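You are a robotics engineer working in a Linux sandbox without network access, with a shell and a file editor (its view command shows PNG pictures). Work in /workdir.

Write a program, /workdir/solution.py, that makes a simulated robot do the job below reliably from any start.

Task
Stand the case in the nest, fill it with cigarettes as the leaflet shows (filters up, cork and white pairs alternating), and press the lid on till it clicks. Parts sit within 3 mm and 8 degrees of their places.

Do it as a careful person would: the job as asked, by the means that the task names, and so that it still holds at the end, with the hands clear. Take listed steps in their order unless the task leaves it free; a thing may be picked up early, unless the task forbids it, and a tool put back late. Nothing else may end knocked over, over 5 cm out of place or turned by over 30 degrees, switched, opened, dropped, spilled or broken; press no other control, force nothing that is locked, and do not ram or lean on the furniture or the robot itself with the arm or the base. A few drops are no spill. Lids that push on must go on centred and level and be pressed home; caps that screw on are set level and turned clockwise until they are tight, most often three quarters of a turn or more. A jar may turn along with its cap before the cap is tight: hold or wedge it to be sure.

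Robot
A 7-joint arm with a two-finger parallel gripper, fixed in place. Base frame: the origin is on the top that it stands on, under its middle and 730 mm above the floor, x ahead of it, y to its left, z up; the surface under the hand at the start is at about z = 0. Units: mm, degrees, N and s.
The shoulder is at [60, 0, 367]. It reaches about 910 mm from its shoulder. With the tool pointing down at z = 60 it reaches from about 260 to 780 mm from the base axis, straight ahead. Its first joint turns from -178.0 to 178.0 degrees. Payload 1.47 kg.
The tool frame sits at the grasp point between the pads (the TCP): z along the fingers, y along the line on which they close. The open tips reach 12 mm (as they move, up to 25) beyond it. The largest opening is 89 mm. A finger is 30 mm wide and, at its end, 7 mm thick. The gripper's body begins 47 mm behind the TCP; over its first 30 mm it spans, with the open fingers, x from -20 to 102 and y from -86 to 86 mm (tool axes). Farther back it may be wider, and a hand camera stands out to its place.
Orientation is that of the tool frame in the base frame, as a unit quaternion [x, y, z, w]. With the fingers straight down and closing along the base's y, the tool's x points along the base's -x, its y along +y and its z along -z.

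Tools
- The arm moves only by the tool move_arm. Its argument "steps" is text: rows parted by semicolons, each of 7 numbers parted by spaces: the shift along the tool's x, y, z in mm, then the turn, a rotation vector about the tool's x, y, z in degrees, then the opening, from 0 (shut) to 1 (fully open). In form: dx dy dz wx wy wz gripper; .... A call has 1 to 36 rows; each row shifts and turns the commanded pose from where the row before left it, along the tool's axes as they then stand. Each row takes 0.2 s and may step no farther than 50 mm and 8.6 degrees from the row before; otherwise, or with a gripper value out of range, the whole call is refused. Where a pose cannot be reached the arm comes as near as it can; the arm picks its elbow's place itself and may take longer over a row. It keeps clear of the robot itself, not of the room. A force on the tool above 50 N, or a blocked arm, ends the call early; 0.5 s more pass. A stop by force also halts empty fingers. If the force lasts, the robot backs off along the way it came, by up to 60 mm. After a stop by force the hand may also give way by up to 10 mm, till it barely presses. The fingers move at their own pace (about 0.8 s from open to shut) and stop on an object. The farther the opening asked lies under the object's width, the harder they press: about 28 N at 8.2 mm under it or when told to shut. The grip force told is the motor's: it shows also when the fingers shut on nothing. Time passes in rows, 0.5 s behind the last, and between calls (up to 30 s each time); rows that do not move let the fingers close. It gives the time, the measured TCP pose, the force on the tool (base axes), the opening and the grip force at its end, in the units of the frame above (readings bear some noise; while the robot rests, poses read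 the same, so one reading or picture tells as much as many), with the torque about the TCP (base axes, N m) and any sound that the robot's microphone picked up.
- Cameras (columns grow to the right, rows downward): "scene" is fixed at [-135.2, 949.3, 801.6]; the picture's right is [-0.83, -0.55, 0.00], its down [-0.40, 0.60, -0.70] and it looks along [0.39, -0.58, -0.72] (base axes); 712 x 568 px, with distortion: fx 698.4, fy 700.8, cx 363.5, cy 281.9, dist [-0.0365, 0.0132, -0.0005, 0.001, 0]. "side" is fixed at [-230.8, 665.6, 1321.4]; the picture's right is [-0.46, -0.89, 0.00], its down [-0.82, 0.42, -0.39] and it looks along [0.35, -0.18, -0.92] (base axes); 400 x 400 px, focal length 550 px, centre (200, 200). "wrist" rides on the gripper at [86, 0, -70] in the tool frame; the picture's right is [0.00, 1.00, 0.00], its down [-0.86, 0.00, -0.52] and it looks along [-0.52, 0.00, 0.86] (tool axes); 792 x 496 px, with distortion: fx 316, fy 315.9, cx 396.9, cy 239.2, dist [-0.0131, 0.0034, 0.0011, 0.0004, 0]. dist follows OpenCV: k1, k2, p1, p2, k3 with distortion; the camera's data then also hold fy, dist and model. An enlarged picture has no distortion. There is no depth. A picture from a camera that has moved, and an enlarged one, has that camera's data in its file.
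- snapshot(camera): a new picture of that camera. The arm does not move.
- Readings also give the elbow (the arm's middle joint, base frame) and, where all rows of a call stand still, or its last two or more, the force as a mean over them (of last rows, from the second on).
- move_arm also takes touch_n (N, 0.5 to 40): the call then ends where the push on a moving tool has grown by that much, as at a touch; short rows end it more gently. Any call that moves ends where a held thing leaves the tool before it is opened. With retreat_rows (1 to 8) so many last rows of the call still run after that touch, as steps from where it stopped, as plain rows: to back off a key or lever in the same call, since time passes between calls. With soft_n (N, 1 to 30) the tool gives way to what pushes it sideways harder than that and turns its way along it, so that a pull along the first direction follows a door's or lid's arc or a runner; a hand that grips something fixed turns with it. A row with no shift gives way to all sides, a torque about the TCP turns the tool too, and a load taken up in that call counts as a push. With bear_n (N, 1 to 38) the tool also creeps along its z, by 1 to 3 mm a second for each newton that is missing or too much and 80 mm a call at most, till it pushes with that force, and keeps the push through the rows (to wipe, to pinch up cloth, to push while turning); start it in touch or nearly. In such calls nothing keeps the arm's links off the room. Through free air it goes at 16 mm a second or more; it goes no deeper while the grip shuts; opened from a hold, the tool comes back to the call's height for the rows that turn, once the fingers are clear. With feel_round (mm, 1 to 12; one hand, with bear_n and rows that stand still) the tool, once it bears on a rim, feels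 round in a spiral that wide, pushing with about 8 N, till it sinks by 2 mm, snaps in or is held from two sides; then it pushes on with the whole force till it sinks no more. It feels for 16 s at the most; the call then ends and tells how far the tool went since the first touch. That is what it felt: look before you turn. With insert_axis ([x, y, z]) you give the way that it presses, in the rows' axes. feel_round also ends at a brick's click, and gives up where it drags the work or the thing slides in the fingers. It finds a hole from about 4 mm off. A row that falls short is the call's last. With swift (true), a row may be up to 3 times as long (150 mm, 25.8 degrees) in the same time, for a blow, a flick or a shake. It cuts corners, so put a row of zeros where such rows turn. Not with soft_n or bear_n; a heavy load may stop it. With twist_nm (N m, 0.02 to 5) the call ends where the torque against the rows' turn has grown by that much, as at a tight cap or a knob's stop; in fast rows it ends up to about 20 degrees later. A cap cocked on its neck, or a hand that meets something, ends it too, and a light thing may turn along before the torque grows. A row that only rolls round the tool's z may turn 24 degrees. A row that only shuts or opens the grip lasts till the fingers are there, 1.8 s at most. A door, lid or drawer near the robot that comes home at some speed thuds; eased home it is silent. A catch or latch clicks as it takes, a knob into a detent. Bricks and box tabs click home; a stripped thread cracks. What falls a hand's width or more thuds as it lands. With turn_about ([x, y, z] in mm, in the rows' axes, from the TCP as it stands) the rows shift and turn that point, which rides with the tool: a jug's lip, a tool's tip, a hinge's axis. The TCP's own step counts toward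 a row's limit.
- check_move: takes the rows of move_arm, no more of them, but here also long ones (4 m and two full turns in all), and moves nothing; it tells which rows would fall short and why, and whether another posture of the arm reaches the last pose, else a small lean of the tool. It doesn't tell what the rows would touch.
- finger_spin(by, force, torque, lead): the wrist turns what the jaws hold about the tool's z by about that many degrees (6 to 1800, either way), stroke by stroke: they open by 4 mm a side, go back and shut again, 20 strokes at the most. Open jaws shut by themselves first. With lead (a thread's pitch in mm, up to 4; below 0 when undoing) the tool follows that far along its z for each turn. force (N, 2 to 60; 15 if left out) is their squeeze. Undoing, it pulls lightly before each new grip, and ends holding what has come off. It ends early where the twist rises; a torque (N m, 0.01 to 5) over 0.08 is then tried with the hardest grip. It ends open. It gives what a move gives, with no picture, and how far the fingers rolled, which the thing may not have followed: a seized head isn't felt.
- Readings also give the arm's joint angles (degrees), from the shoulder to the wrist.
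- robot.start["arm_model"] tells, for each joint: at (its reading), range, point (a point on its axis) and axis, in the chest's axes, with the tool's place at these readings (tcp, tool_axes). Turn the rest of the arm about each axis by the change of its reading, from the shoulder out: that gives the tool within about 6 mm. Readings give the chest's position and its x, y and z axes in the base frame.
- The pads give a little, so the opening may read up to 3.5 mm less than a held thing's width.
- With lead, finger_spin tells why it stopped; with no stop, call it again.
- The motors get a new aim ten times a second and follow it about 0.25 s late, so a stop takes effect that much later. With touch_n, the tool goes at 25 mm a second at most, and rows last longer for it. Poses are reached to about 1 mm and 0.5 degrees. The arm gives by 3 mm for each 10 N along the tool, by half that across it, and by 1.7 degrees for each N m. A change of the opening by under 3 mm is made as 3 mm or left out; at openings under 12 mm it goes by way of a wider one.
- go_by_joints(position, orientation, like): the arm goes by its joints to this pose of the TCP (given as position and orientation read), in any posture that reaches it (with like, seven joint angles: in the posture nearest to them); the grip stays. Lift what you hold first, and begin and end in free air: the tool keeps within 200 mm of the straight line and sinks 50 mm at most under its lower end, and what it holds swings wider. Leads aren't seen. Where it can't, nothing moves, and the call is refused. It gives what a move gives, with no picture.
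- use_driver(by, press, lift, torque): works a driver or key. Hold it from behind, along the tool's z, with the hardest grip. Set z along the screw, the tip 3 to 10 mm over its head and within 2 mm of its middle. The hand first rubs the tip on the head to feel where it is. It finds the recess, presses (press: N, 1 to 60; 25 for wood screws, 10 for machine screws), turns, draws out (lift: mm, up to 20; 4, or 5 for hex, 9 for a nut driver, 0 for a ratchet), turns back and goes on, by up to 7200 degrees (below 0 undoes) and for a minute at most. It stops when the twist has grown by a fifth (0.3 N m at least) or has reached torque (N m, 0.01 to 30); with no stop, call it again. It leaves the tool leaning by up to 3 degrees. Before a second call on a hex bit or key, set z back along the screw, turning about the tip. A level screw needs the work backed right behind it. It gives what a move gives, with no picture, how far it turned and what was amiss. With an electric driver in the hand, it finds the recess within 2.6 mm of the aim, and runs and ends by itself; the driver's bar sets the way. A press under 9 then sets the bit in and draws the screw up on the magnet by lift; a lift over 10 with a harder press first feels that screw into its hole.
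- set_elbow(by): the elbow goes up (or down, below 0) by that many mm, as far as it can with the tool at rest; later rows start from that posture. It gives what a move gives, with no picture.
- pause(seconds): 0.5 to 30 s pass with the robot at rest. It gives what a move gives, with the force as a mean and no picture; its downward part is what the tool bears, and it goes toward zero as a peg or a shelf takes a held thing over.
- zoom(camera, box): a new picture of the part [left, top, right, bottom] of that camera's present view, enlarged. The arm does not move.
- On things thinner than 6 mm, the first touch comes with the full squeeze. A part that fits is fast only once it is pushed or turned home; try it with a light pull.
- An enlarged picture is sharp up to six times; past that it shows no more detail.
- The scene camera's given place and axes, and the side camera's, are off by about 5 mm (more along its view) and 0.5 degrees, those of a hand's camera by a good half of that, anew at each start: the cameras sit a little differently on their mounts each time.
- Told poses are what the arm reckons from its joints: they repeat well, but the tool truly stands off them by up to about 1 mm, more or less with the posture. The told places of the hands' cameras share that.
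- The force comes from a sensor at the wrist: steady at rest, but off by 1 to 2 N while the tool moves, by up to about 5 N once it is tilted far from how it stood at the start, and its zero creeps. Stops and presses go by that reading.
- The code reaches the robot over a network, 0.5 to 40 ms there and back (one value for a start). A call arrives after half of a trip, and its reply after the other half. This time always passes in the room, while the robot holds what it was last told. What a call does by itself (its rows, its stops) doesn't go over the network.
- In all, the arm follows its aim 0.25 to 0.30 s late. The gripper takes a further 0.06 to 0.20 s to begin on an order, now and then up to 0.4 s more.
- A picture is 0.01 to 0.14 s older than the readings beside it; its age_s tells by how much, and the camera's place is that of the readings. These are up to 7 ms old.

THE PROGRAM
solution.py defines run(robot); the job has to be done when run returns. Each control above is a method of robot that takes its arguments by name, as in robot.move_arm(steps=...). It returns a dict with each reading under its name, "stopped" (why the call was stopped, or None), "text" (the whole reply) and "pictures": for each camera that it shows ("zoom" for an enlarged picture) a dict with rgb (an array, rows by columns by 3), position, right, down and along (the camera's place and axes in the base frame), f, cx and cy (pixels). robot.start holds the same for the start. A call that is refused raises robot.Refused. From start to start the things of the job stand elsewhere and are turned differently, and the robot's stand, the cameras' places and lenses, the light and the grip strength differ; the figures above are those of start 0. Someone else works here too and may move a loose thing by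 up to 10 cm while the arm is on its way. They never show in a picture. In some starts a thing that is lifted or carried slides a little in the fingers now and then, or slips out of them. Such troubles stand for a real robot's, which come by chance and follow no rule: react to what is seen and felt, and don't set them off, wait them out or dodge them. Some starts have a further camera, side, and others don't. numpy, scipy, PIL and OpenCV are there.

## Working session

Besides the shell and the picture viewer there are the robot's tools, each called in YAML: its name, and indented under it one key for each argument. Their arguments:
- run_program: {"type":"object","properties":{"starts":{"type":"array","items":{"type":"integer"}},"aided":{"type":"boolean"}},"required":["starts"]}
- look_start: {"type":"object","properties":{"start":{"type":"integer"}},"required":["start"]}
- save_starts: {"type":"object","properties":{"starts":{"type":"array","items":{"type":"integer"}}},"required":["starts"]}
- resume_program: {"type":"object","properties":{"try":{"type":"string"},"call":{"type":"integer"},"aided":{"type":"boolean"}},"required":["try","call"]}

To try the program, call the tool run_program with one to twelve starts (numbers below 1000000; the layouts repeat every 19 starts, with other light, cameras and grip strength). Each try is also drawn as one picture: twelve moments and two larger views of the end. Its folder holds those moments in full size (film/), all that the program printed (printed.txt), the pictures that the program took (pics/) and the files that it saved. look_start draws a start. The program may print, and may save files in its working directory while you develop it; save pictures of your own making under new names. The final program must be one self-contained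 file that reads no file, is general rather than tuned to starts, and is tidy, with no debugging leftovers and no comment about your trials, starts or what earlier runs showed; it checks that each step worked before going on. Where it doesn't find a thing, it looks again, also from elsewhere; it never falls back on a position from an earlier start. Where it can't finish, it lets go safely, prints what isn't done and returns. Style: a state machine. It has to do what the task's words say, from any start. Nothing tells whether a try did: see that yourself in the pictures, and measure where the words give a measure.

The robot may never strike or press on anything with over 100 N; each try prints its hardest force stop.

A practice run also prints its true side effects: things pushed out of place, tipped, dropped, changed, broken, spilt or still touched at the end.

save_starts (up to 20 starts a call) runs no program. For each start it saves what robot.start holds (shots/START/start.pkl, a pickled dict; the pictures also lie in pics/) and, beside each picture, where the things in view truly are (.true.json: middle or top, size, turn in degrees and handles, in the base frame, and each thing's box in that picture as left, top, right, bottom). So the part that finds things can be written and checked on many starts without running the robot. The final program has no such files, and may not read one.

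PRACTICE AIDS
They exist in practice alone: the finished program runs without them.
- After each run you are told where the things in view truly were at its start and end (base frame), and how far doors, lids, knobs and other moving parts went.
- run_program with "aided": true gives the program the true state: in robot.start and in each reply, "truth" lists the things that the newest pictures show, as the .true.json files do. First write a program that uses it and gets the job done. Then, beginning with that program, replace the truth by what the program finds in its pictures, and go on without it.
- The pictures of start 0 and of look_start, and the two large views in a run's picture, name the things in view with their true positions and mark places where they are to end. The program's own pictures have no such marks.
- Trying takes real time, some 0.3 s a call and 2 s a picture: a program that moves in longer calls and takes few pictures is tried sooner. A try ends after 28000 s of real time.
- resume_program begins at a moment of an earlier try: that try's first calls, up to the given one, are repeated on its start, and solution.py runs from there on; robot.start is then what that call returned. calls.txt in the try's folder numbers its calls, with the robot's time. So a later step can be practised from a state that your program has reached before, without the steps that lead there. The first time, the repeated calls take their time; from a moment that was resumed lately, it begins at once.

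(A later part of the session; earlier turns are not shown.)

View /tmp/m.jpg

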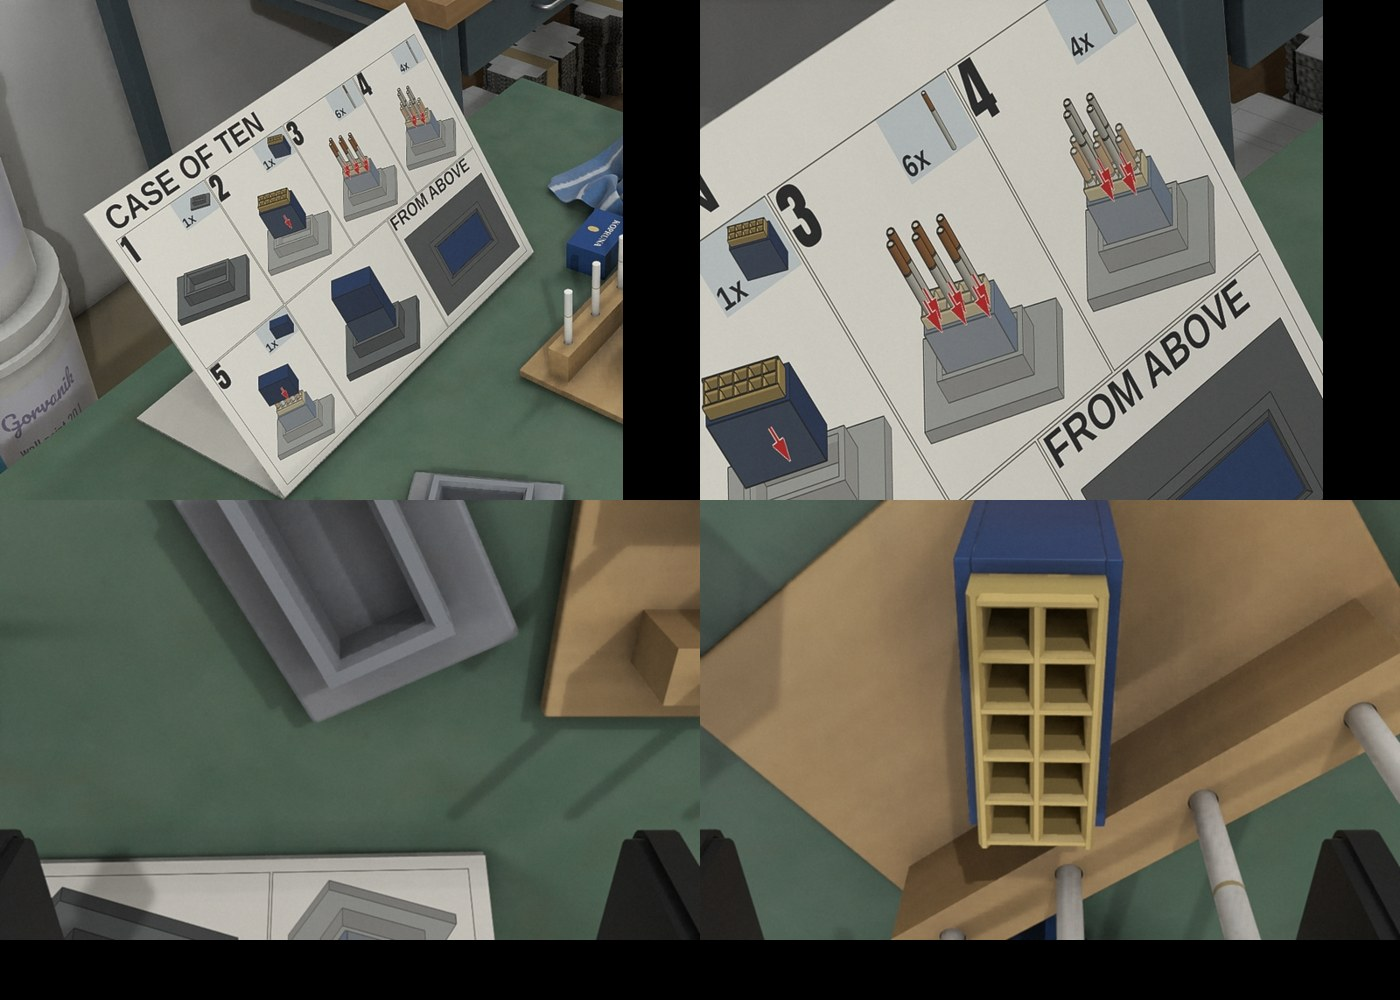

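run_program:
  starts: [54017,54531,55045,55559,56073,56587,57101,57615,58129,58643]

```text
start 54017: the program ran to its end; ended at 537 s after 332 calls; force stops 0; side effects: none; picture: runs/040_start54017/film.png
truly, at the start (base frame, mm): packing nest middle [264.0, 480.0, 18.0], turned -153.0 degrees; cigarette case middle [237.0, 216.0, 47.0], turned -38.0 degrees; cork-tipped cigarette middle [225.0, 730.0, 61.0], turned 90.0 degrees; cork-tipped cigarette middle [225.0, 675.0, 61.0], turned 90.0 degrees; cork-tipped cigarette middle [225.0, 620.0, 61.0], turned 90.0 degrees; cork-tipped cigarette middle [305.0, 730.0, 61.0], turned 90.0 degrees; cork-tipped cigarette middle [305.0, 675.0, 61.0], turned 90.0 degrees; cork-tipped cigarette middle [305.0, 620.0, 61.0], turned 90.0 degrees; white-tipped cigarette middle [305.0, 275.0, 61.0], turned 90.0 degrees; white-tipped cigarette middle [305.0, 225.0, 61.0], turned 90.0 degrees; white-tipped cigarette middle [305.0, 175.0, 61.0], turned 90.0 degrees; white-tipped cigarette middle [305.0, 125.0, 61.0], turned 90.0 degrees; case lid middle [380.0, 94.0, 18.0], turned -85.0 degrees; white tip stand middle [265.0, 200.0, 23.0], turned -90.0 degrees; case leaflet middle [534.0, 347.0, 133.0], turned -88.0 degrees; filter flannel middle [375.0, -53.0, 20.0], its own corners [[363.0, -58.0, 1.0], [298.0, -140.0, 10.0], [328.0, -141.0, 41.0], [498.0, 9.0, 1.0]], 26% lying open
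truly, at the end (base frame, mm): packing nest middle [264.0, 480.0, 18.0], turned -153.0 degrees; cigarette case middle [264.0, 480.0, 50.0], turned -153.0 degrees; cork-tipped cigarette middle [290.0, 485.0, 68.0], turned 87.0 degrees; cork-tipped cigarette middle [284.0, 496.0, 68.0], turned 87.0 degrees; cork-tipped cigarette middle [261.0, 486.0, 68.0], turned 87.0 degrees; white-tipped cigarette middle [278.0, 478.0, 68.0], turned 101.0 degrees; white-tipped cigarette middle [250.0, 479.0, 68.0], turned 132.0 degrees; case lid middle [264.0, 480.0, 98.0], turned -153.0 degrees; case leaflet middle [534.0, 347.0, 133.0], turned -88.0 degrees; cork tip stand middle [265.0, 675.0, 23.0], turned -90.0 degrees; white tip stand middle [265.0, 200.0, 23.0], turned -90.0 degrees
Done: the case is filled and shut.
calls 333 cpu 105 mem 249

start 54531: the program ran to its end; ended at 489 s after 309 calls; force stops 0; side effects: none; picture: runs/040_start54531/film.png
truly, at the start (base frame, mm): packing nest middle [235.0, 339.0, 18.0], turned 83.0 degrees; cigarette case middle [269.0, 160.0, 47.0], turned -79.0 degrees; cork-tipped cigarette middle [218.0, 614.0, 61.0], turned 93.0 degrees; cork-tipped cigarette middle [220.0, 559.0, 61.0], turned 93.0 degrees; cork-tipped cigarette middle [223.0, 504.0, 61.0], turned 93.0 degrees; cork-tipped cigarette middle [298.0, 618.0, 61.0], turned 93.0 degrees; cork-tipped cigarette middle [300.0, 563.0, 61.0], turned 93.0 degrees; cork-tipped cigarette middle [303.0, 508.0, 61.0], turned 93.0 degrees; white-tipped cigarette middle [355.0, 131.0, 61.0], turned 75.0 degrees; white-tipped cigarette middle [342.0, 83.0, 61.0], turned 75.0 degrees; white-tipped cigarette middle [330.0, 35.0, 61.0], turned 75.0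 degrees; white-tipped cigarette middle [317.0, -14.0, 61.0], turned 75.0 degrees; case lid middle [390.0, 0.0, 24.0], turned -49.0 degrees; cork tip stand middle [260.0, 561.0, 23.0], turned -87.0 degrees; case leaflet middle [563.0, 319.0, 133.0], turned -89.0 degrees
truly, at the end (base frame, mm): packing nest middle [235.0, 339.0, 18.0], turned 83.0 degrees; cigarette case middle [236.0, 338.0, 50.0], turned -97.0 degrees; cork-tipped cigarette middle [233.0, 364.0, 68.0], turned 83.0 degrees; cork-tipped cigarette middle [230.0, 339.0, 68.0], turned 83.0 degrees; cork-tipped cigarette middle [227.0, 314.0, 68.0], turned 83.0 degrees; cork-tipped cigarette middle [245.0, 362.0, 68.0], turned 98.0 degrees; cork-tipped cigarette middle [243.0, 337.0, 68.0], turned 99.0 degrees; cork-tipped cigarette middle [239.0, 313.0, 68.0], turned 83.0 degrees; white-tipped cigarette middle [244.0, 350.0, 68.0], turned 98.0 degrees; white-tipped cigarette middle [231.0, 351.0, 68.0], turned 113.0 degrees; white-tipped cigarette middle [240.0, 324.0, 68.0], turned 128.0 degrees; white-tipped cigarette middle [228.0, 326.0, 68.0], turned 128.0 degrees; case lid middle [236.0, 338.0, 98.0], turned -97.0 degrees; cork tip stand middle [260.0, 561.0, 23.0], turned -87.0 degrees; case leaflet middle [563.0, 319.0, 133.0], turned -89.0 degrees; white tip stand middle [297.0, 69.0, 23.0], turned -105.0 degrees
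Done: the case is filled and shut.
calls 310 cpu 90 mem 252

start 55045: the program ran to its end; ended at 542 s after 322 calls; force stops 0; side effects: none; picture: runs/040_start55045/film.png
truly, at the start (base frame, mm): packing nest middle [456.0, 121.0, 18.0], turned -79.0 degrees; cigarette case middle [279.0, -61.0, 47.0], turned -157.0 degrees; cork-tipped cigarette middle [675.0, 357.0, 61.0], turned 45.0 degrees; cork-tipped cigarette middle [636.0, 318.0, 61.0], turned 45.0 degrees; cork-tipped cigarette middle [597.0, 279.0, 61.0], turned 45.0 degrees; cork-tipped cigarette middle [732.0, 301.0, 61.0], turned 45.0 degrees; cork-tipped cigarette middle [693.0, 262.0, 61.0], turned 45.0 degrees; cork-tipped cigarette middle [654.0, 223.0, 61.0], turned 45.0 degrees; white-tipped cigarette middle [410.0, -21.0, 61.0], turned 45.0 degrees; white-tipped cigarette middle [375.0, -57.0, 61.0], turned 45.0 degrees; white-tipped cigarette middle [339.0, -92.0, 61.0], turned 45.0 degrees; white-tipped cigarette middle [304.0, -127.0, 61.0], turned 45.0 degrees; case lid middle [396.0, -136.0, 24.0], turned 19.0 degrees; filter flannel middle [228.0, -302.0, 20.0], its own corners [[216.0, -297.0, 1.0], [112.0, -309.0, 10.0], [132.0, -331.0, 41.0], [358.0, -346.0, 1.0]], 26% lying open; white tip stand middle [329.0, -46.0, 23.0], turned -135.0 degrees; case leaflet middle [705.0, -70.0, 133.0], turned -132.0 degrees
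truly, at the end (base frame, mm): packing nest middle [456.0, 121.0, 18.0], turned -79.0 degrees; cigarette case middle [455.0, 122.0, 50.0], turned 101.0 degrees; cork-tipped cigarette middle [444.0, 145.0, 68.0], turned 41.0 degrees; cork-tipped cigarette middle [448.0, 120.0, 68.0], turned 25.0 degrees; cork-tipped cigarette middle [453.0, 96.0, 68.0], turned 26.0 degrees; cork-tipped cigarette middle [457.0, 148.0, 68.0], turned 45.0 degrees; cork-tipped cigarette middle [462.0, 123.0, 68.0], turned 42.0 degrees; cork-tipped cigarette middle [467.0, 98.0, 68.0], turned 42.0 degrees; white-tipped cigarette middle [459.0, 135.0, 68.0], turned 67.0 degrees; white-tipped cigarette middle [447.0, 132.0, 68.0], turned 87.0 degrees; white-tipped cigarette middle [464.0, 110.0, 68.0], turned 71.0 degrees; white-tipped cigarette middle [452.0, 108.0, 68.0], turned 85.0 degrees; case lid middle [455.0, 122.0, 98.0], turned 100.0 degrees; white tip stand middle [329.0, -46.0, 23.0], turned -135.0 degrees; case leaflet middle [705.0, -70.0, 133.0], turned -132.0 degrees; cork tip stand middle [665.0, 290.0, 23.0], turned -135.0 degrees
Done: the case is filled and shut.
calls 323 cpu 94 mem 254

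start 55559: the program ran to its end; ended at 542 s after 340 calls; force stops 0; side effects: none; picture: runs/040_start55559/film.png
truly, at the start (base frame, mm): packing nest middle [225.0, 371.0, 18.0], turned 95.0 degrees; cigarette case middle [308.0, 724.0, 47.0], turned 3.0 degrees; cork-tipped cigarette middle [325.0, 120.0, 61.0], turned -90.0 degrees; cork-tipped cigarette middle [325.0, 175.0, 61.0], turned -90.0 degrees; cork-tipped cigarette middle [325.0, 230.0, 61.0], turned -90.0 degrees; cork-tipped cigarette middle [245.0, 120.0, 61.0], turned -90.0 degrees; cork-tipped cigarette middle [245.0, 175.0, 61.0], turned -90.0 degrees; cork-tipped cigarette middle [245.0, 230.0, 61.0], turned -90.0 degrees; white-tipped cigarette middle [249.0, 576.0, 61.0], turned -88.0 degrees; white-tipped cigarette middle [247.0, 626.0, 61.0], turned -88.0 degrees; white-tipped cigarette middle [245.0, 676.0, 61.0], turned -88.0 degrees; white-tipped cigarette middle [243.0, 726.0, 61.0], turned -88.0 degrees; case lid middle [382.0, 612.0, 25.0], turned 79.0 degrees; cork tip stand middle [285.0, 175.0, 23.0], turned 90.0 degrees
truly, at the end (base frame, mm): packing nest middle [225.0, 371.0, 18.0], turned 95.0 degrees; cigarette case middle [224.0, 372.0, 50.0], turned -84.0 degrees; cork-tipped cigarette middle [218.0, 371.0, 68.0], turned -55.0 degrees; cork-tipped cigarette middle [228.0, 397.0, 68.0], turned -68.0 degrees; cork-tipped cigarette middle [220.0, 346.0, 68.0], turned -54.0 degrees; cork-tipped cigarette middle [233.0, 348.0, 68.0], turned -70.0 degrees; cork-tipped cigarette middle [230.0, 372.0, 68.0], turned -69.0 degrees; white-tipped cigarette middle [219.0, 359.0, 68.0], turned -100.0 degrees; white-tipped cigarette middle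 [232.0, 360.0, 68.0], turned -99.0 degrees; white-tipped cigarette middle [217.0, 384.0, 68.0], turned -99.0 degrees; white-tipped cigarette middle [230.0, 385.0, 68.0], turned -99.0 degrees; case lid middle [224.0, 372.0, 98.0], turned -84.0 degrees; case leaflet middle [4.0, 440.0, 133.0], turned 95.0 degrees; cork tip stand middle [285.0, 175.0, 23.0], turned 90.0 degrees; white tip stand middle [286.0, 653.0, 23.0], turned 92.0 degrees
fetch: the thing slipped out of the fingers
Done: the case is filled and shut.
calls 341 cpu 98 mem 268

start 56073: the program ran to its end; ended at 526 s after 317 calls; force stops 0; side effects: none; picture: runs/040_start56073/film.png
truly, at the start (base frame, mm): packing nest middle [216.0, 423.0, 18.0], turned 44.0 degrees; cigarette case middle [190.0, 193.0, 47.0], turned -56.0 degrees; cork-tipped cigarette middle [225.0, 730.0, 61.0], turned 90.0 degrees; cork-tipped cigarette middle [225.0, 675.0, 61.0], turned 90.0 degrees; cork-tipped cigarette middle [225.0, 620.0, 61.0], turned 90.0 degrees; cork-tipped cigarette middle [305.0, 730.0, 61.0], turned 90.0 degrees; cork-tipped cigarette middle [305.0, 675.0, 61.0], turned 90.0 degrees; cork-tipped cigarette middle [305.0, 620.0, 61.0], turned 90.0 degrees; white-tipped cigarette middle [305.0, 275.0, 61.0], turned 90.0 degrees; white-tipped cigarette middle [305.0, 225.0, 61.0], turned 90.0 degrees; white-tipped cigarette middle [305.0, 175.0, 61.0], turned 90.0 degrees; white-tipped cigarette middle [305.0, 125.0, 61.0], turned 90.0 degrees; case lid middle [342.0, 76.0, 24.0], turned -163.0 degrees; filter flannel middle [375.0, -53.0, 20.0], its own corners [[363.0, -58.0, 1.0], [298.0, -140.0, 10.0], [328.0, -141.0, 41.0], [498.0, 9.0, 1.0]], 26% lying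 open; white tip stand middle [265.0, 200.0, 23.0], turned -90.0 degrees; case leaflet middle [545.0, 387.0, 133.0], turned -87.0 degrees
truly, at the end (base frame, mm): packing nest middle [216.0, 423.0, 18.0], turned 44.0 degrees; cigarette case middle [216.0, 424.0, 50.0], turned 44.0 degrees; cork-tipped cigarette middle [239.0, 436.0, 68.0], turned 90.0 degrees; cork-tipped cigarette middle [221.0, 419.0, 68.0], turned 92.0 degrees; cork-tipped cigarette middle [203.0, 401.0, 68.0], turned 89.0 degrees; cork-tipped cigarette middle [231.0, 445.0, 68.0], turned 92.0 degrees; cork-tipped cigarette middle [213.0, 428.0, 68.0], turned 89.0 degrees; cork-tipped cigarette middle [195.0, 410.0, 68.0], turned 89.0 degrees; white-tipped cigarette middle [221.0, 437.0, 68.0], turned 120.0 degrees; white-tipped cigarette middle [231.0, 428.0, 68.0], turned 121.0 degrees; white-tipped cigarette middle [204.0, 420.0, 68.0], turned 133.0 degrees; white-tipped cigarette middle [212.0, 410.0, 68.0], turned 135.0 degrees; case lid middle [216.0, 424.0, 98.0], turned 44.0 degrees; white tip stand middle [265.0, 200.0, 23.0], turned -90.0 degrees; case leaflet middle [545.0, 387.0, 133.0], turned -87.0 degrees; cork tip stand middle [265.0, 675.0, 23.0], turned -90.0 degrees
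Done: the case is filled and shut.
calls 318 cpu 92 mem 263

start 56587: the program ran to its end; ended at 561 s after 354 calls; force stops 0; side effects: none; picture: runs/040_start56587/film.png
truly, at the start (base frame, mm): packing nest middle [504.0, 165.0, 18.0], turned -13.0 degrees; cigarette case middle [365.0, -145.0, 18.0], turned 17.0 degrees; cork-tipped cigarette middle [672.0, 413.0, 61.0], turned 42.0 degrees; cork-tipped cigarette middle [631.0, 377.0, 61.0], turned 42.0 degrees; cork-tipped cigarette middle [590.0, 340.0, 61.0], turned 42.0 degrees; cork-tipped cigarette middle [725.0, 353.0, 61.0], turned 42.0 degrees; cork-tipped cigarette middle [684.0, 317.0, 61.0], turned 42.0 degrees; cork-tipped cigarette middle [643.0, 281.0, 61.0], turned 42.0 degrees; white-tipped cigarette middle [424.0, 41.0, 61.0], turned 38.0 degrees; white-tipped cigarette middle [384.0, 11.0, 61.0], turned 38.0 degrees; white-tipped cigarette middle [345.0, -20.0, 61.0], turned 38.0 degrees; white-tipped cigarette middle [305.0, -50.0, 61.0], turned 38.0 degrees; case lid middle [344.0, 54.0, 29.0], turned -107.0 degrees; cork tip stand middle [658.0, 347.0, 23.0], turned -138.0 degrees; white tip stand middle [340.0, 27.0, 23.0], turned -142.0 degrees; case leaflet middle [701.0, -5.0, 133.0], turned -136.0 degrees
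truly, at the end (base frame, mm): packing nest middle [504.0, 165.0, 18.0], turned -13.0 degrees; cigarette case middle [504.0, 165.0, 50.0], turned 167.0 degrees; cork-tipped cigarette middle [478.0, 165.0, 68.0], turned 32.0 degrees; cork-tipped cigarette middle [503.0, 159.0, 68.0], turned 32.0 degrees; cork-tipped cigarette middle [527.0, 154.0, 68.0], turned 30.0 degrees; cork-tipped cigarette middle [482.0, 176.0, 68.0], turned 33.0 degrees; cork-tipped cigarette middle [507.0, 171.0, 68.0], turned 32.0 degrees; case lid middle [504.0, 165.0, 98.0], turned -13.0 degrees; case leaflet middle [701.0, -5.0, 133.0], turned -136.0 degrees; white tip stand middle [340.0, 27.0, 23.0], turned -142.0 degrees; cork tip stand middle [658.0, 347.0, 23.0], turned -139.0 degrees
fetch: the thing slipped out of the fingers
Done: the case is filled and shut.
calls 355 cpu 105 mem 248

start 57101: the program ran to its end; ended at 468 s after 305 calls; force stops 0; side effects: none; picture: runs/040_start57101/film.png
truly, at the start (base frame, mm): packing nest middle [555.0, 98.0, 18.0], turned -125.0 degrees; cigarette case middle [506.0, -9.0, 23.0], turned 121.0 degrees; cork-tipped cigarette middle [683.0, 354.0, 61.0], turned 40.0 degrees; cork-tipped cigarette middle [641.0, 318.0, 61.0], turned 40.0 degrees; cork-tipped cigarette middle [599.0, 283.0, 61.0], turned 40.0 degrees; cork-tipped cigarette middle [734.0, 293.0, 61.0], turned 40.0 degrees; cork-tipped cigarette middle [692.0, 257.0, 61.0], turned 40.0 degrees; cork-tipped cigarette middle [650.0, 222.0, 61.0], turned 40.0 degrees; white-tipped cigarette middle [420.0, -43.0, 61.0], turned 37.0 degrees; white-tipped cigarette middle [380.0, -73.0, 61.0], turned 37.0 degrees; white-tipped cigarette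 middle [340.0, -103.0, 61.0], turned 37.0 degrees; white-tipped cigarette middle [300.0, -133.0, 61.0], turned 37.0 degrees; case lid middle [369.0, -162.0, 24.0], turned 76.0 degrees; cork tip stand middle [667.0, 288.0, 23.0], turned -140.0 degrees; case leaflet middle [709.0, -51.0, 133.0], turned -133.0 degrees; white tip stand middle [336.0, -56.0, 23.0], turned -143.0 degrees
truly, at the end (base frame, mm): packing nest middle [555.0, 98.0, 18.0], turned -125.0 degrees; cigarette case middle [555.0, 98.0, 50.0], turned 54.0 degrees; cork-tipped cigarette middle [565.0, 122.0, 68.0], turned 25.0 degrees; cork-tipped cigarette middle [550.0, 102.0, 68.0], turned 25.0 degrees; cork-tipped cigarette middle [535.0, 81.0, 68.0], turned 24.0 degrees; cork-tipped cigarette middle [574.0, 114.0, 68.0], turned 25.0 degrees; cork-tipped cigarette middle [559.0, 94.0, 68.0], turned 24.0 degrees; cork-tipped cigarette middle [546.0, 74.0, 68.0], turned 25.0 degrees; white-tipped cigarette middle [567.0, 104.0, 68.0], turned 55.0 degrees; white-tipped cigarette middle [557.0, 112.0, 68.0], turned 69.0 degrees; white-tipped cigarette middle [552.0, 84.0, 68.0], turned 68.0 degrees; white-tipped cigarette middle [542.0, 91.0, 68.0], turned 83.0 degrees; case lid middle [555.0, 98.0, 98.0], turned 54.0 degrees; case leaflet middle [709.0, -51.0, 133.0], turned -133.0 degrees; cork tip stand middle [667.0, 287.0, 23.0], turned -140.0 degrees; white tip stand middle [336.0, -56.0, 23.0], turned -144.0 degrees
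Done: the case is filled and shut.
calls 306 cpu 90 mem 248

start 57615: the program ran to its end; ended at 573 s after 348 calls; force stops 0; side effects: none; picture: runs/040_start57615/film.png
truly, at the start (base frame, mm): packing nest middle [269.0, 354.0, 18.0], turned -39.0 degrees; cigarette case middle [217.0, 72.0, 47.0], turned -155.0 degrees; cork-tipped cigarette middle [231.0, 621.0, 61.0], turned 86.0 degrees; cork-tipped cigarette middle [227.0, 566.0, 61.0], turned 86.0 degrees; cork-tipped cigarette middle [224.0, 511.0, 61.0], turned 86.0 degrees; cork-tipped cigarette middle [311.0, 615.0, 61.0], turned 86.0 degrees; cork-tipped cigarette middle [307.0, 560.0, 61.0], turned 86.0 degrees; cork-tipped cigarette middle [304.0, 505.0, 61.0], turned 86.0 degrees; white-tipped cigarette middle [328.0, 166.0, 61.0], turned 82.0 degrees; white-tipped cigarette middle [320.0, 117.0, 61.0], turned 82.0 degrees; white-tipped cigarette middle [313.0, 67.0, 61.0], turned 82.0 degrees; white-tipped cigarette middle [306.0, 18.0, 61.0], turned 82.0 degrees; case lid middle [376.0, 36.0, 24.0], turned -47.0 degrees; cork tip stand middle [267.0, 563.0, 23.0], turned -94.0 degrees; muslin middle [263.0, 790.0, 22.0], its own corners [[270.0, 826.0, 1.0], [363.0, 822.0, 20.0], [199.0, 790.0, 42.0], [129.0, 806.0, 5.0]], 20% lying open
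truly, at the end (base frame, mm): packing nest middle [269.0, 354.0, 18.0], turned -39.0 degrees; cigarette case middle [270.0, 354.0, 50.0], turned -39.0 degrees; cork-tipped cigarette middle [286.0, 333.0, 68.0], turned 67.0 degrees; cork-tipped cigarette middle [266.0, 349.0, 68.0], turned 81.0 degrees; cork-tipped cigarette middle [247.0, 365.0, 68.0], turned 81.0 degrees; cork-tipped cigarette middle [292.0, 343.0, 68.0], turned 66.0 degrees; cork-tipped cigarette middle [274.0, 358.0, 68.0], turned 81.0 degrees; cork-tipped cigarette middle [254.0, 375.0, 68.0], turned 81.0 degrees; white-tipped cigarette middle [284.0, 350.0, 68.0], turned 96.0 degrees; white-tipped cigarette middle [275.0, 341.0, 68.0], turned 90.0 degrees; white-tipped cigarette middle [263.0, 366.0, 68.0], turned 126.0 degrees; white-tipped cigarette middle [256.0, 357.0, 68.0], turned 141.0 degrees; case lid middle [270.0, 354.0, 98.0], turned -39.0 degrees; cork tip stand middle [267.0, 563.0, 23.0], turned -94.0 degrees; case leaflet middle [549.0, 255.0, 133.0], turned -92.0 degrees; white tip stand middle [277.0, 98.0, 23.0], turned -98.0 degrees
survey: the stands are not to be found
survey: the stands are not to be found
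Done: the case is filled and shut.
calls 349 cpu 123 mem 243

start 58129: the program ran to its end; ended at 559 s after 348 calls; force stops 0; side effects: none; picture: runs/040_start58129/film.png
truly, at the start (base frame, mm): packing nest middle [483.0, 139.0, 18.0], turned -62.0 degrees; cigarette case middle [485.0, -108.0, 18.0], turned 72.0 degrees; cork-tipped cigarette middle [673.0, 349.0, 61.0], turned 44.0 degrees; cork-tipped cigarette middle [633.0, 310.0, 61.0], turned 44.0 degrees; cork-tipped cigarette middle [593.0, 272.0, 61.0], turned 44.0 degrees; cork-tipped cigarette middle [728.0, 291.0, 61.0], turned 44.0 degrees; cork-tipped cigarette middle [689.0, 253.0, 61.0], turned 44.0 degrees; cork-tipped cigarette middle [649.0, 215.0, 61.0], turned 44.0 degrees; white-tipped cigarette middle [406.0, -37.0, 61.0], turned 48.0 degrees; white-tipped cigarette middle [372.0, -74.0, 61.0], turned 48.0 degrees; white-tipped cigarette middle [339.0, -111.0, 61.0], turned 48.0 degrees; white-tipped cigarette middle [305.0, -148.0, 61.0], turned 48.0 degrees; case lid middle [392.0, 30.0, 27.0], turned -102.0 degrees; white tip stand middle [326.0, -66.0, 23.0], turned -132.0 degrees; cork tip stand middle [661.0, 282.0, 23.0], turned -136.0 degrees
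truly, at the end (base frame, mm): packing nest middle [483.0, 139.0, 18.0], turned -62.0 degrees; cigarette case middle [483.0, 139.0, 50.0], turned 117.0 degrees; cork-tipped cigarette middle [466.0, 158.0, 68.0], turned 42.0 degrees; cork-tipped cigarette middle [478.0, 136.0, 68.0], turned 27.0 degrees; cork-tipped cigarette middle [489.0, 114.0, 68.0], turned 27.0 degrees; cork-tipped cigarette middle [478.0, 165.0, 68.0], turned 42.0 degrees; cork-tipped cigarette middle [489.0, 141.0, 68.0], turned 26.0 degrees; cork-tipped cigarette middle [500.0, 119.0, 68.0], turned 70.0 degrees; white-tipped cigarette middle [472.0, 147.0, 68.0], turned 100.0 degrees; white-tipped cigarette middle [494.0, 130.0, 68.0], turned 87.0 degrees; white-tipped cigarette middle [484.0, 125.0, 68.0], turned 86.0 degrees; case lid middle [483.0, 139.0, 98.0], turned -63.0 degrees; case leaflet middle [734.0, -43.0, 133.0], turned -135.0 degrees; white tip stand middle [326.0, -66.0, 23.0], turned -132.0 degrees; cork tip stand middle [661.0, 282.0, 23.0], turned -136.0 degrees
Done: the case is filled and shut.
calls 349 cpu 103 mem 268

start 58643: the program ran to its end; ended at 502 s after 319 calls; force stops 0; side effects: none; picture: runs/040_start58643/film.png
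truly, at the start (base frame, mm): packing nest middle [517.0, 99.0, 18.0], turned 31.0 degrees; cigarette case middle [241.0, -16.0, 43.0], turned 106.0 degrees; cork-tipped cigarette middle [675.0, 357.0, 61.0], turned 45.0 degrees; cork-tipped cigarette middle [636.0, 318.0, 61.0], turned 45.0 degrees; cork-tipped cigarette middle [597.0, 279.0, 61.0], turned 45.0 degrees; cork-tipped cigarette middle [732.0, 301.0, 61.0], turned 45.0 degrees; cork-tipped cigarette middle [693.0, 262.0, 61.0], turned 45.0 degrees; cork-tipped cigarette middle [654.0, 223.0, 61.0], turned 45.0 degrees; white-tipped cigarette middle [422.0, -28.0, 61.0], turned 47.0 degrees; white-tipped cigarette middle [388.0, -65.0, 61.0], turned 47.0 degrees; white-tipped cigarette middle [354.0, -101.0, 61.0], turned 47.0 degrees; white-tipped cigarette middle [321.0, -138.0, 61.0], turned 47.0 degrees; case lid middle [365.0, 46.0, 29.0], turned 50.0 degrees; white tip stand middle [342.0, -56.0, 23.0], turned -133.0 degrees; case leaflet middle [710.0, -40.0, 133.0], turned -138.0 degrees; cork tip stand middle [665.0, 290.0, 23.0], turned -135.0 degrees
truly, at the end (base frame, mm): packing nest middle [517.0, 99.0, 18.0], turned 31.0 degrees; cigarette case middle [518.0, 99.0, 50.0], turned 31.0 degrees; cork-tipped cigarette middle [536.0, 117.0, 68.0], turned 33.0 degrees; cork-tipped cigarette middle [514.0, 104.0, 68.0], turned 32.0 degrees; cork-tipped cigarette middle [493.0, 91.0, 68.0], turned 32.0 degrees; cork-tipped cigarette middle [542.0, 106.0, 68.0], turned 32.0 degrees; cork-tipped cigarette middle [521.0, 94.0, 68.0], turned 68.0 degrees; cork-tipped cigarette middle [500.0, 80.0, 68.0], turned 46.0 degrees; white-tipped cigarette middle [531.0, 100.0, 68.0], turned 47.0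 degrees; white-tipped cigarette middle [525.0, 110.0, 68.0], turned 49.0 degrees; white-tipped cigarette middle [510.0, 87.0, 68.0], turned 62.0 degrees; white-tipped cigarette middle [503.0, 98.0, 68.0], turned 76.0 degrees; case lid middle [518.0, 99.0, 98.0], turned 31.0 degrees; case leaflet middle [710.0, -40.0, 133.0], turned -138.0 degrees; white tip stand middle [342.0, -56.0, 23.0], turned -133.0 degrees; cork tip stand middle [665.0, 290.0, 23.0], turned -135.0 degrees
fetch: the thing slipped out of the fingers
Done: the case is filled and shut.
calls 320 cpu 95 mem 252
```

```bash
cd /workdir/dev; head -12 ../runs/040_start57615/log.txt | cut -c1-200; cat x_pm.py; cat rp.py; cat t_fs4.py; sed -n 1,135p p4_vision.py
```

```text
[8] PRINT survey: the stands are not to be found
[17] PRINT survey: the stands are not to be found
[34] suggest nest [265. 355.  18.] [  34. -109.   18.] [565.  47.  18.] 5.4s 
[34] suggest case [213.  73.  42.] [376.  39.  36.] [-292.  710.   51.] 7.5s 
[34] suggest lid [375.  38.  22.] [-325.  722.   20.] [ 417. -101.   26.] 5.8s 
[36] untwist [ 28.5 -40.7   0.2 152.7   0.1  68.  -23.2]
[42] untwist [ 58.9   6.4   2.7 144.8  -1.   28.7  39. ]
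[48] calib nest [268.6 353.6  18. ] tilt 0.0 moved [0. 0. 0.] 0.0deg q0.92 m0.98 
[48]   cam [ 2.7  0.9 -8. ] [ 3. -1. -1.]
[49]   scene nest q0.35
[51] untwist [ 80.3  21.6  -4.1 129.  -27.3  42.8 137.4]
[55] idstand cork stand [265.7 563.3  23. ] tilt 0.2 moved [ 1.5  0.4 -0. ] 0.4deg q0.73 m0.97 
"""montage of a try's own pictures: python pm.py RUN lo hi cols width"""
import sys,glob,cv2,os
from mont import mont
d=sorted(glob.glob(f'/workdir/runs/{sys.argv[1]}*'))[-1]
fs=[f for f in sorted(glob.glob(d+'/pics/*.png')) if int(sys.argv[2])<=int(os.path.basename(f).split('_')[0])<=int(sys.argv[3])]
mont([cv2.imread(f)[:,:,::-1].copy() for f in fs],int(sys.argv[4]),int(sys.argv[5]),labels=[os.path.basename(f)[:-4] for f in fs])
"""replay a recorded try offline: python rp.py RUN [upto]"""
import sys,glob,pickle,cv2,numpy as np
def folder(n): return sorted(glob.glob(f'/workdir/runs/{n}*'))[-1]
def records(n,upto=10**6,decode=True):
    R=[]
    with open(folder(n)+'/rec.pkl','rb') as f:
        while len(R)<=upto:
            try: r=pickle.load(f)
            except EOFError: break
            R+=r if isinstance(r,list) else [r]
    for _,_,r in R:
        if decode:
            for p in r['pictures'].values(): p['rgb']=cv2.imdecode(p['rgb'],1)
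    return R
class End(BaseException): pass
class Fake:
    Refused=RuntimeError
    def __init__(s,R,upto): s.R=R; s.k=0; s.start=R[0][2]; s.upto=upto
    def __getattr__(s,n):
        def f(**k):
            if s.k+1>=min(len(s.R),s.upto+1): raise End
            s.k+=1
            if s.R[s.k][0]!=n: print('DIVERGED at',s.k,n,s.R[s.k][0]); raise End
            if 'refused' in s.R[s.k][2]: raise s.Refused(s.R[s.k][2]['refused'])
            return s.R[s.k][2]
        return f
def replay(n,upto=10**6):
    import devlib
    devlib.CTX['replay']=1; devlib.REC.clear(); devlib.LOG.clear()
    try: devlib.run(Fake(records(n,upto),upto))
    except End: pass
    return devlib.CTX['job']
if __name__=='__main__':
    from mont import mont
    R=records(sys.argv[1]); idx=eval(sys.argv[2]); idx=[i for i in idx if i<len(R) and R[i][2]['pictures']]
    mont([list(R[i][2]['pictures'].values())[0]['rgb'] for i in idx],int(sys.argv[3]),int(sys.argv[4]),labels=idx)
from t_fs import *
import lib_old
runs=sorted(os.path.basename(os.path.dirname(p)) for p in glob.glob('/workdir/runs/*/rec.pkl'))
seen=set(); out=[]
for run in runs[::-1]:
    s=run.split('start')[1]
    if s in seen or run<'012': continue
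    seen.add(s); out.append(run)
part=int(sys.argv[1])
for run in out[part::2]:
    try: V,w,T=survey_views(run)
    except Exception as e: print(run,'ERR',e); continue
    if len(V)!=4 or 'white tip stand' not in T or 'cork tip stand' not in T: continue
    d=max(np.abs(table_colour(vs)-lib_old.table_colour(vs)).max() for vs in(V[:3],V[3:]))
    t0=time.time(); st=find_stands(V,(*w[:2],800)); t1=time.time()-t0
    if not st: print(run,'NONE'); continue
    mid=np.mean([f[:2,3] for f in st.values()],0); lf=find_leaflet(V,(*mid,450))
    print(run,f'{d:.3f}',*[f"{np.linalg.norm(STANDS[k].centre(f)-T[k+' tip stand']['centre']):.0f}" for k,f in st.items()],'NOLEAF' if lf is None else f"{paint_match(LEAFLET,lf,V):.2f} "+(f"{np.linalg.norm((LEAFLET.centre(lf)-T['case leaflet']['centre'])[:2]):.0f}" if 'case leaflet' in T else '0'),f'{t1:.0f}s',flush=True)
# ---------------------------------------------------------------- seeing

# Doubts: how far a pose may be off, in shifts along x, y, z and in turns about them.
ON_THE_TABLE = (5, 5, 0.2, 0.1, 0.1, 3)
IN_PLACE = (1.5, 1.5, 0.4, 0, 0, 1)
IN_THE_RACK = (2, 2, 0.3, 0.3, 0.3, 0)
IN_A_CELL = (1, 1, 2, 0.7, 0.7, 0)
IN_THE_FINGERS = (2.5, 0.4, 3, 0.4, 5, 0.4)
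JUST_SEEN = (1.5, 1.5, 0.8, 0.6, 0.6, 1)
FREE = (5, 5, 5, 8, 8, 8)
FIXED = (0,) * 6
WOBBLE = 0.5


def ramp(values, zero, one):
    return np.clip((values - zero) / (one - zero), 0, 1)


def log_colours(rgb):
    """Per pixel: redness, blueness and brightness, on a logarithmic scale."""
    red, green, blue = cv2.split(np.log(cv2.GaussianBlur(rgb.astype(np.float32), (0, 0), 0.8) + 2))
    return np.dstack([red - green, blue - green, green])


def table_colour(views):
    """The colour of the green table top as one camera shows it; all paints are judged against it."""
    colours = np.vstack([log_colours(view.rgb)[::4, ::4].reshape(-1, 3) for view in views])
    colours = colours[colours[:, 2] > 3.8]
    greenness = colours[:, 0] + colours[:, 1]
    green = colours[greenness < np.percentile(greenness, 12) + 0.08]
    return np.median(green[green[:, 0] < np.percentile(green[:, 0], 25) + 0.1], axis=0)


class Camera:
    """What has been learnt about a camera: its colour cast, and how far it sits off its told place."""

    def __init__(self):
        self.table = np.array([-0.2, -0.13, 4.8])
        self.offset = np.eye(4)
        self.doubt = (4, 4, 7, 0.5, 0.5, 0.5)


class View:
    """One picture, free of distortion, with the blocks that stand in front of the things in it."""

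    def __init__(self, picture, camera, blinds=()):
        self.camera, self.blinds = camera, list(blinds)
        axes = np.array([picture["right"], picture["down"], picture["along"]]).T
        self.told = pose(Rotation.from_matrix(axes).as_matrix(), picture["position"])
        self.focal, self.centre = picture["f"], np.array([picture["cx"], picture["cy"]])
        self.rgb = picture["rgb"]
        if picture.get("dist") is not None:
            def lens(fy):
                return np.array([[self.focal, 0, self.centre[0]], [0, fy, self.centre[1]], [0, 0, 1]])
            distortion = np.array(picture["dist"], float)
            self.rgb = cv2.undistort(self.rgb, lens(picture["fy"]), distortion, None, lens(self.focal))
        self.size = np.array(self.rgb.shape[1::-1])
        self.paints = {}

    def smooth(self):
        return np.sqrt(cv2.GaussianBlur(self.rgb.astype(np.float32), (0, 0), 0.9))

    def known(self):
        """A mask of the pixels that tell something about the things."""
        known = ~self.cover(self.blinds)
        known[[0, -1]] = known[:, [0, -1]] = False
        return known

    @property
    def frame(self):
        return self.told @ self.camera.offset

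    def project(self, points, frame=None):
        return self.pixels(carry(inverse(self.frame if frame is None else frame), points))

    def shows(self, points, margin=3, blinds=()):
        pixels = self.project(points)
        seen = ((pixels > margin) & (pixels < self.size - margin)).all(-1)
        for box in [*self.blinds, *blinds]:
            seen &= ~box.hides(self.frame[:3, 3], points)
        return seen

    def cover(self, boxes):
        """A mask of the pixels that the blocks take up."""
        mask = np.zeros(self.rgb.shape[:2], np.uint8)
        for box in boxes:
            skin = box.skin(box.half.max() / 3)
            skin = skin[carry(inverse(self.frame), skin)[:, 2] > 15]
            if len(skin):
                cv2.fillConvexPoly(mask, cv2.convexHull(self.project(skin).round().astype(np.int32)), 1)
        return mask > 0

    def without(self, boxes):
        """The same view with more blocks blanked out."""
        view = copy.copy(self)
        view.blinds, view.known = self.blinds + boxes, self.known & ~self.cover(boxes)
        return view

    def scale(self, point):
        """How many pixels a mm takes up at the point."""
        return self.focal / np.linalg.norm(point - self.frame[:3, 3])

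    def index_of(self, pixels):
        spots = np.clip(pixels + 0.5, 0, self.size - 1).astype(np.intp)
        return spots[..., 1] * self.size[0] + spots[..., 0]

    def edge_field(self, blur):
        """For each pixel, a vector as long as the edge there is clear, at twice the angle of its normal."""
        across, down = (cv2.Sobel(self.smooth, cv2.CV_32F, *order, scale=1 / 8) for order in ((1, 0), (0, 1)))
        field = np.dstack([(across ** 2 - down ** 2).sum(-1), 2 * (across * down).sum(-1)])
        field *= (self.known / (np.linalg.norm(field, axis=-1) + 0.03))[..., None]
        return cv2.GaussianBlur(field, (0, 0), blur).reshape(-1, 2)

    def look_up(self, paint, pixels):
        if not self.paints:
            width = CIGARETTE_WIDTH * self.focal * max(0.3, -self.told[2, 2]) / self.told[2, 3]
            colours = log_colours(self.rgb) - self.camera.table - (0.2, 0.13, 0)
            # Where the picture is blown out it has lost its colour cast.
            colours[..., :2] *= ramp(self.rgb.min(-1, keepdims=True).astype(np.float32), 232, 212)
            for name, value in paint_maps(colours, width).items():
                self.paints[name] = np.int8(np.round(80 * np.clip(value, -1.5, 1.5)))
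        index = self.index_of(pixels)
        return self.paints[paint].take(index) / np.float32(80), self.known.take(index)

    def sample(self, paint, pixels):
        """For each pixel, from -1 to 1: how much it speaks for that paint; 0 where nothing can be told."""
        evidence, known = self.look_up(paint, pixels)
        return evidence * known

    def pixels(self, points):
        """Where points that are given in the camera's own frame show."""
        return points[..., :2] / np.maximum(points[..., 2:], 1) * self.focal + self.centre
```

```bash
cd /workdir/dev && python rp.py 040_start57615 "[3,5,7,8,12,14,16,17,21,23,25,26]" 4 380; cat t_fs.py; sed -n 135,290p p4_vision.py
```

```text
"""find_stands on the recorded first surveys"""
import sys,glob,os,time
from lib import *
import rp
def survey_views(run):
    R=rp.records(run,14)
    class Rb: start=R[0][2]; Refused=RuntimeError
    arm=Arm(Rb); b=Bench(); e=Eyes(Rb,arm,b,None); V=[]
    for n,k,r in R[1:]:
        if 'refused' in r: continue
        if 'position' in r: arm.note(r) if hasattr(arm,'note') else arm.read(r)
        if n=='snapshot':
            V.append(e.view(k['camera'],r['pictures'][k['camera']]))
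            if k['camera']=='scene': break
    e.cameras['wrist'].table=table_colour(V[:-1]); e.cameras['scene'].table=table_colour(V[-1:])
    scene=e.lenses['scene'].frame
    w=scene[:3,3]-scene[:3,2]*scene[2,3]/scene[2,2]
    T={}
    for n,k,r in R:
        t=r.get('truth')
        if t:
            for x in (t['things'] if isinstance(t,dict) else t): T[x['name']]=x
    return V,w,T
if __name__=='__main__':
    V,w,T=survey_views(sys.argv[1]); print(w,[T[n]['centre'] for n in T if 'stand' in n])
    for p in likely_places(V,'wood',15,150,(*w[:2],800),10):
        print(p.round(),[(round(s),round(paint_match(sh,f,V),2)) for sh in STANDS.values() for f,s in search(sh,V,around(p,20),14,keep=2)[:1]])


def paint_maps(colours, width):
    """The evidence for each paint, from colours in which white paper has no redness and no blueness.

    width is that of a cigarette on the table, in pixels."""
    red, blue, light = cv2.split(colours.astype(np.float32))
    neutral = ramp(np.hypot(red, blue - 0.02), 0.15, 0.09)
    table = ramp(np.hypot(red + 0.2, (blue + 0.13) * 1.1), 0.16, 0.09)
    paper = neutral * ramp(light, 0.1, 0.35)
    grey = ramp(np.hypot(red + 0.01, blue - 0.05), 0.13, 0.08) * ramp(light, -1.4, -0.9) * ramp(light, 0.75, 0.5)
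    warm = ramp(blue, -0.12, -0.2) * ramp(red, -0.06, 0.02)
    gold = warm * ramp(red + 0.42 * blue, 0.02, -0.02) * ramp(blue, -0.2, -0.28)
    cork = ramp(red, 0.27, 0.36) * ramp(blue, -0.35, -0.5) * (1 - gold)
    wood = warm * ramp(red, 0.08, 0.14) * (1 - gold) * (1 - cork)
    bluish = ramp(blue, 0.08, 0.17) * ramp(red, 0.0, -0.06)
    cloth = bluish * ramp(blue + 1.2 * red, 0.03, -0.03) * ramp(blue, 0.47, 0.38) * ramp(light, -0.75, -0.45)
    navy = bluish * (1 - cloth)
    sheen = ramp(blue, -0.16, -0.06) * (1 - table) * (1 - cloth)
    dark = ramp(light, -0.9, -1.4)
    stick = neutral * ramp(light, -0.35, -0.05)
    whiteness = light + np.minimum(np.minimum(red, blue), 0)
    ridge = cv2.morphologyEx(whiteness, cv2.MORPH_TOPHAT, np.ones((int(2.5 * width) | 1,) * 2))
    return {"whiteness": whiteness, "redness": 2 * np.maximum(red, 0.12), "blueness": 2 * blue,
            "streak": stick * ramp(ridge, 0.15, 0.4),
            "table": 2 * table - 1 + dark * (1 - table), "wood": 2 * wood - 1,
            "grey": 2 * grey - 1, "paper": 2 * stick - 1, "not paper": 1 - 2 * paper,
            "gold": 3 * gold - 1.5 + 0.7 * wood, "cork": 2 * cork - 1 + 0.6 * wood,
            "paper stick": stick, "cork stick": cork,
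            "blue": np.maximum(2 * navy + 0.6 * cloth, np.maximum(1.3 * sheen, 0.9 * dark)) - 1,
            "navy or gold": 2 * np.maximum(navy, gold) - 1,
            "hollow": np.maximum(2 * navy, 1.3 * dark) - 1,
            "label": 2 * np.maximum(neutral, 0.45 * (1 - table)) - 1, "print": 2 * np.maximum(navy, 0.7 * sheen) - 1}


def paint_score(shape, frames, views):
    """For each pose: the area over which the views show the shape's paints, less that where they don't."""
    frames = np.asarray(frames, np.float32)
    total = np.zeros(len(frames))
    for view in views:
        seen = inverse(view.frame).astype(np.float32) @ frames
        axes, place = seen[:, :3, :3].transpose(0, 2, 1), seen[:, None, :3, 3]
        for paint, patches in shape.patches.items():
            patches = np.asarray(patches, np.float32)
            points = patches[:, :3] @ axes + place
            area = -np.einsum("npk,npk->np", patches[:, 3:] @ axes, points) / np.linalg.norm(points, axis=-1)
            total += (np.maximum(area, 0) * view.sample(paint, view.pixels(points))).sum(1)
    return total / len(views)


def paint_match(shape, frame, views, others=()):
    """The share of the shape, as the views would show it, that has the right paint: from -1 to 1."""
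    score = area = 0.0
    for view, (paint, patches) in itertools.product(views, shape.patches.items()):
        patches = np.array(patches)
        points = carry(frame, patches[:, :3])
        rays = view.frame[:3, 3] - points
        facing = (patches[:, 3:] @ frame[:3, :3].T * rays).sum(1) / np.linalg.norm(rays, axis=1)
        weights = np.maximum(facing, 0) * view.shows(points, blinds=others)
        score, area = score + weights @ view.sample(paint, view.project(points)), area + weights.sum()
    return score / max(area, 300.0)


STATIONS = np.r_[0, np.arange(2.5, CIGARETTE_LENGTH, 5), CIGARETTE_LENGTH].astype(np.float32)
STATION_WEIGHTS = np.r_[4, np.ones(len(STATIONS) - 2), 4]


def stick_evidence(shape, frames, view):
    """For each pose of a cigarette and each station along it: how well it stands out from what is beside it."""
    def stands_out(paint, inner, outer):
        (a, a_known), (b, b_known) = view.look_up(paint, view.pixels(inner)), view.look_up(paint, view.pixels(outer))
        return np.clip((a - b) / 0.3, -0.5, 1) * a_known * b_known

    def flanks(paint, points):
        wide = [stands_out(paint, points, points + side * 9 * across) for side in (-1, 1)]
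        snug = [stands_out(paint, points + side * 2.2 * across, points + side * 6 * across) for side in (-1, 1)]
        return (np.minimum(*wide) + np.minimum(*snug)) / 2

    seen = (inverse(view.frame) @ frames).astype(np.float32)
    axis = seen[:, None, :3, 2]
    points = seen[:, None, :3, 3] + STATIONS[:, None] * axis
    ray = points[:, 10:11] / np.linalg.norm(points[:, 10:11], axis=-1, keepdims=True)
    across = np.cross(axis, ray)
    across /= np.linalg.norm(across, axis=-1, keepdims=True) + 1e-6
    outward = np.cross(ray, across) * np.float32([[-1], [1]])
    ends = points[:, [0, -1]] + outward * np.abs((axis * ray).sum(-1, keepdims=True)) * CIGARETTE_WIDTH / 2
    tips = stands_out("whiteness", ends - 2.5 * outward, ends + 2.5 * outward)
    joint = np.searchsorted(STATIONS, CIGARETTE_LENGTH - FILTER_LENGTH)
    filter_paint = "redness" if shape.kind == "cork" else "whiteness"
    if shape.kind == "cork":
        tips[:, 1] = np.maximum(tips[:, 1], stands_out(filter_paint, ends - 1.2 * outward, ends + 2.5 * outward)[:, 1])
    sides = flanks("whiteness", points[:, 1:joint]), flanks(filter_paint, points[:, joint:-1])
    return np.column_stack([tips[:, 0], *sides, tips[:, 1]])


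def score(shape, frames, views):
    """For each pose: how much the views speak for it."""
    if isinstance(shape, Cigarette):
        return np.mean([stick_evidence(shape, frames, view) @ STATION_WEIGHTS for view in views], axis=0)
    return paint_score(shape, frames, views)


def match(shape, frame, views, others=()):
    """From -1 to 1: how well the part of the shape that the views would show agrees with them."""
    if not isinstance(shape, Cigarette):
        return paint_match(shape, frame, views, others)
    weights = [STATION_WEIGHTS * view.shows(carry(frame, STATIONS[:, None] * UP), blinds=others) for view in views]
    evidence = [stick_evidence(shape, frame[None], view)[0] for view in views]
    return np.sum(np.multiply(weights, evidence)) / max(np.sum(weights), 6)


def varied(frame, about, steps):
    """The poses that frame takes when about, which carries it, is nudged by each of the steps."""
    moves = np.tile(np.eye(4), (len(steps), 1, 1))
    moves[:, :3, :3], moves[:, :3, 3] = Rotation.from_rotvec(steps[:, 3:], degrees=True).as_matrix(), steps[:, :3]
    return about @ moves @ (inverse(about) @ frame)


def polish(shape, frame, judge, spread, floors=None, about=None, rounds=9, count=90):
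    """Improve a pose by trying others round it; judge scores a list of poses. Gives the pose and its score.

    spread is a doubt as for fit_edges. With floors (lowest, highest), the lowest corner is kept between them."""
    def tried(steps):
        frames = varied(frame, about, steps)
        if floors:
            lowest = (frames[:, 2, :3] @ shape.corners.T).min(1) + frames[:, 2, 3]
            frames[:, 2, 3] += np.clip(lowest, *floors) - lowest
        return frames

    about = pose(place=shape.centre(frame)) if about is None else about
    random = np.random.default_rng(0)
    middle, spread = np.zeros(6), np.array(spread, float)
    for _ in range(rounds):
        steps = middle + random.normal(size=(count, 6)) * spread * (np.arange(count) > 0)[:, None]
        best = steps[np.argsort(-judge(tried(steps)))[:count // 8]]
        middle, spread = best.mean(0), 0.55 * spread + 0.36 * np.sqrt(((best - middle) ** 2).mean(0))
    return tried(middle[None])[0], judge(tried(middle[None]))[0]


def judge_of(shape, views):
    return lambda frames: score(shape, frames, views)


def likely_places(views, paint, height, size, area, count, blinds=()):
    """The spots on the table where most of a paint is seen at that height; area is (x, y, reach)."""
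    ticks = np.arange(-area[2], area[2] + 1, 5.0)
    grid = np.stack(np.meshgrid(ticks + area[0], ticks + area[1], [height], indexing="ij"), -1)[:, :, 0]
    evidence = witnesses = 0
    for view in views:
        shown = view.shows(grid, blinds=blinds)
        evidence = evidence + shown * np.maximum(view.sample(paint, view.project(grid)), -0.3)
        witnesses = witnesses + shown
    window = (int(size / 5) | 1,) * 2
    seen = cv2.blur(np.maximum(evidence, 0) / (witnesses + 1), window)
    contrast = seen - 0.5 * cv2.blur(seen, (2 * window[0] + 1,) * 2)
    contrast[(np.hypot(grid[..., 0], grid[..., 1]) > 1000) | (ROBOT_STAND[0].distance(grid * (1, 1, 0) + UP) < 0)] = 0
```

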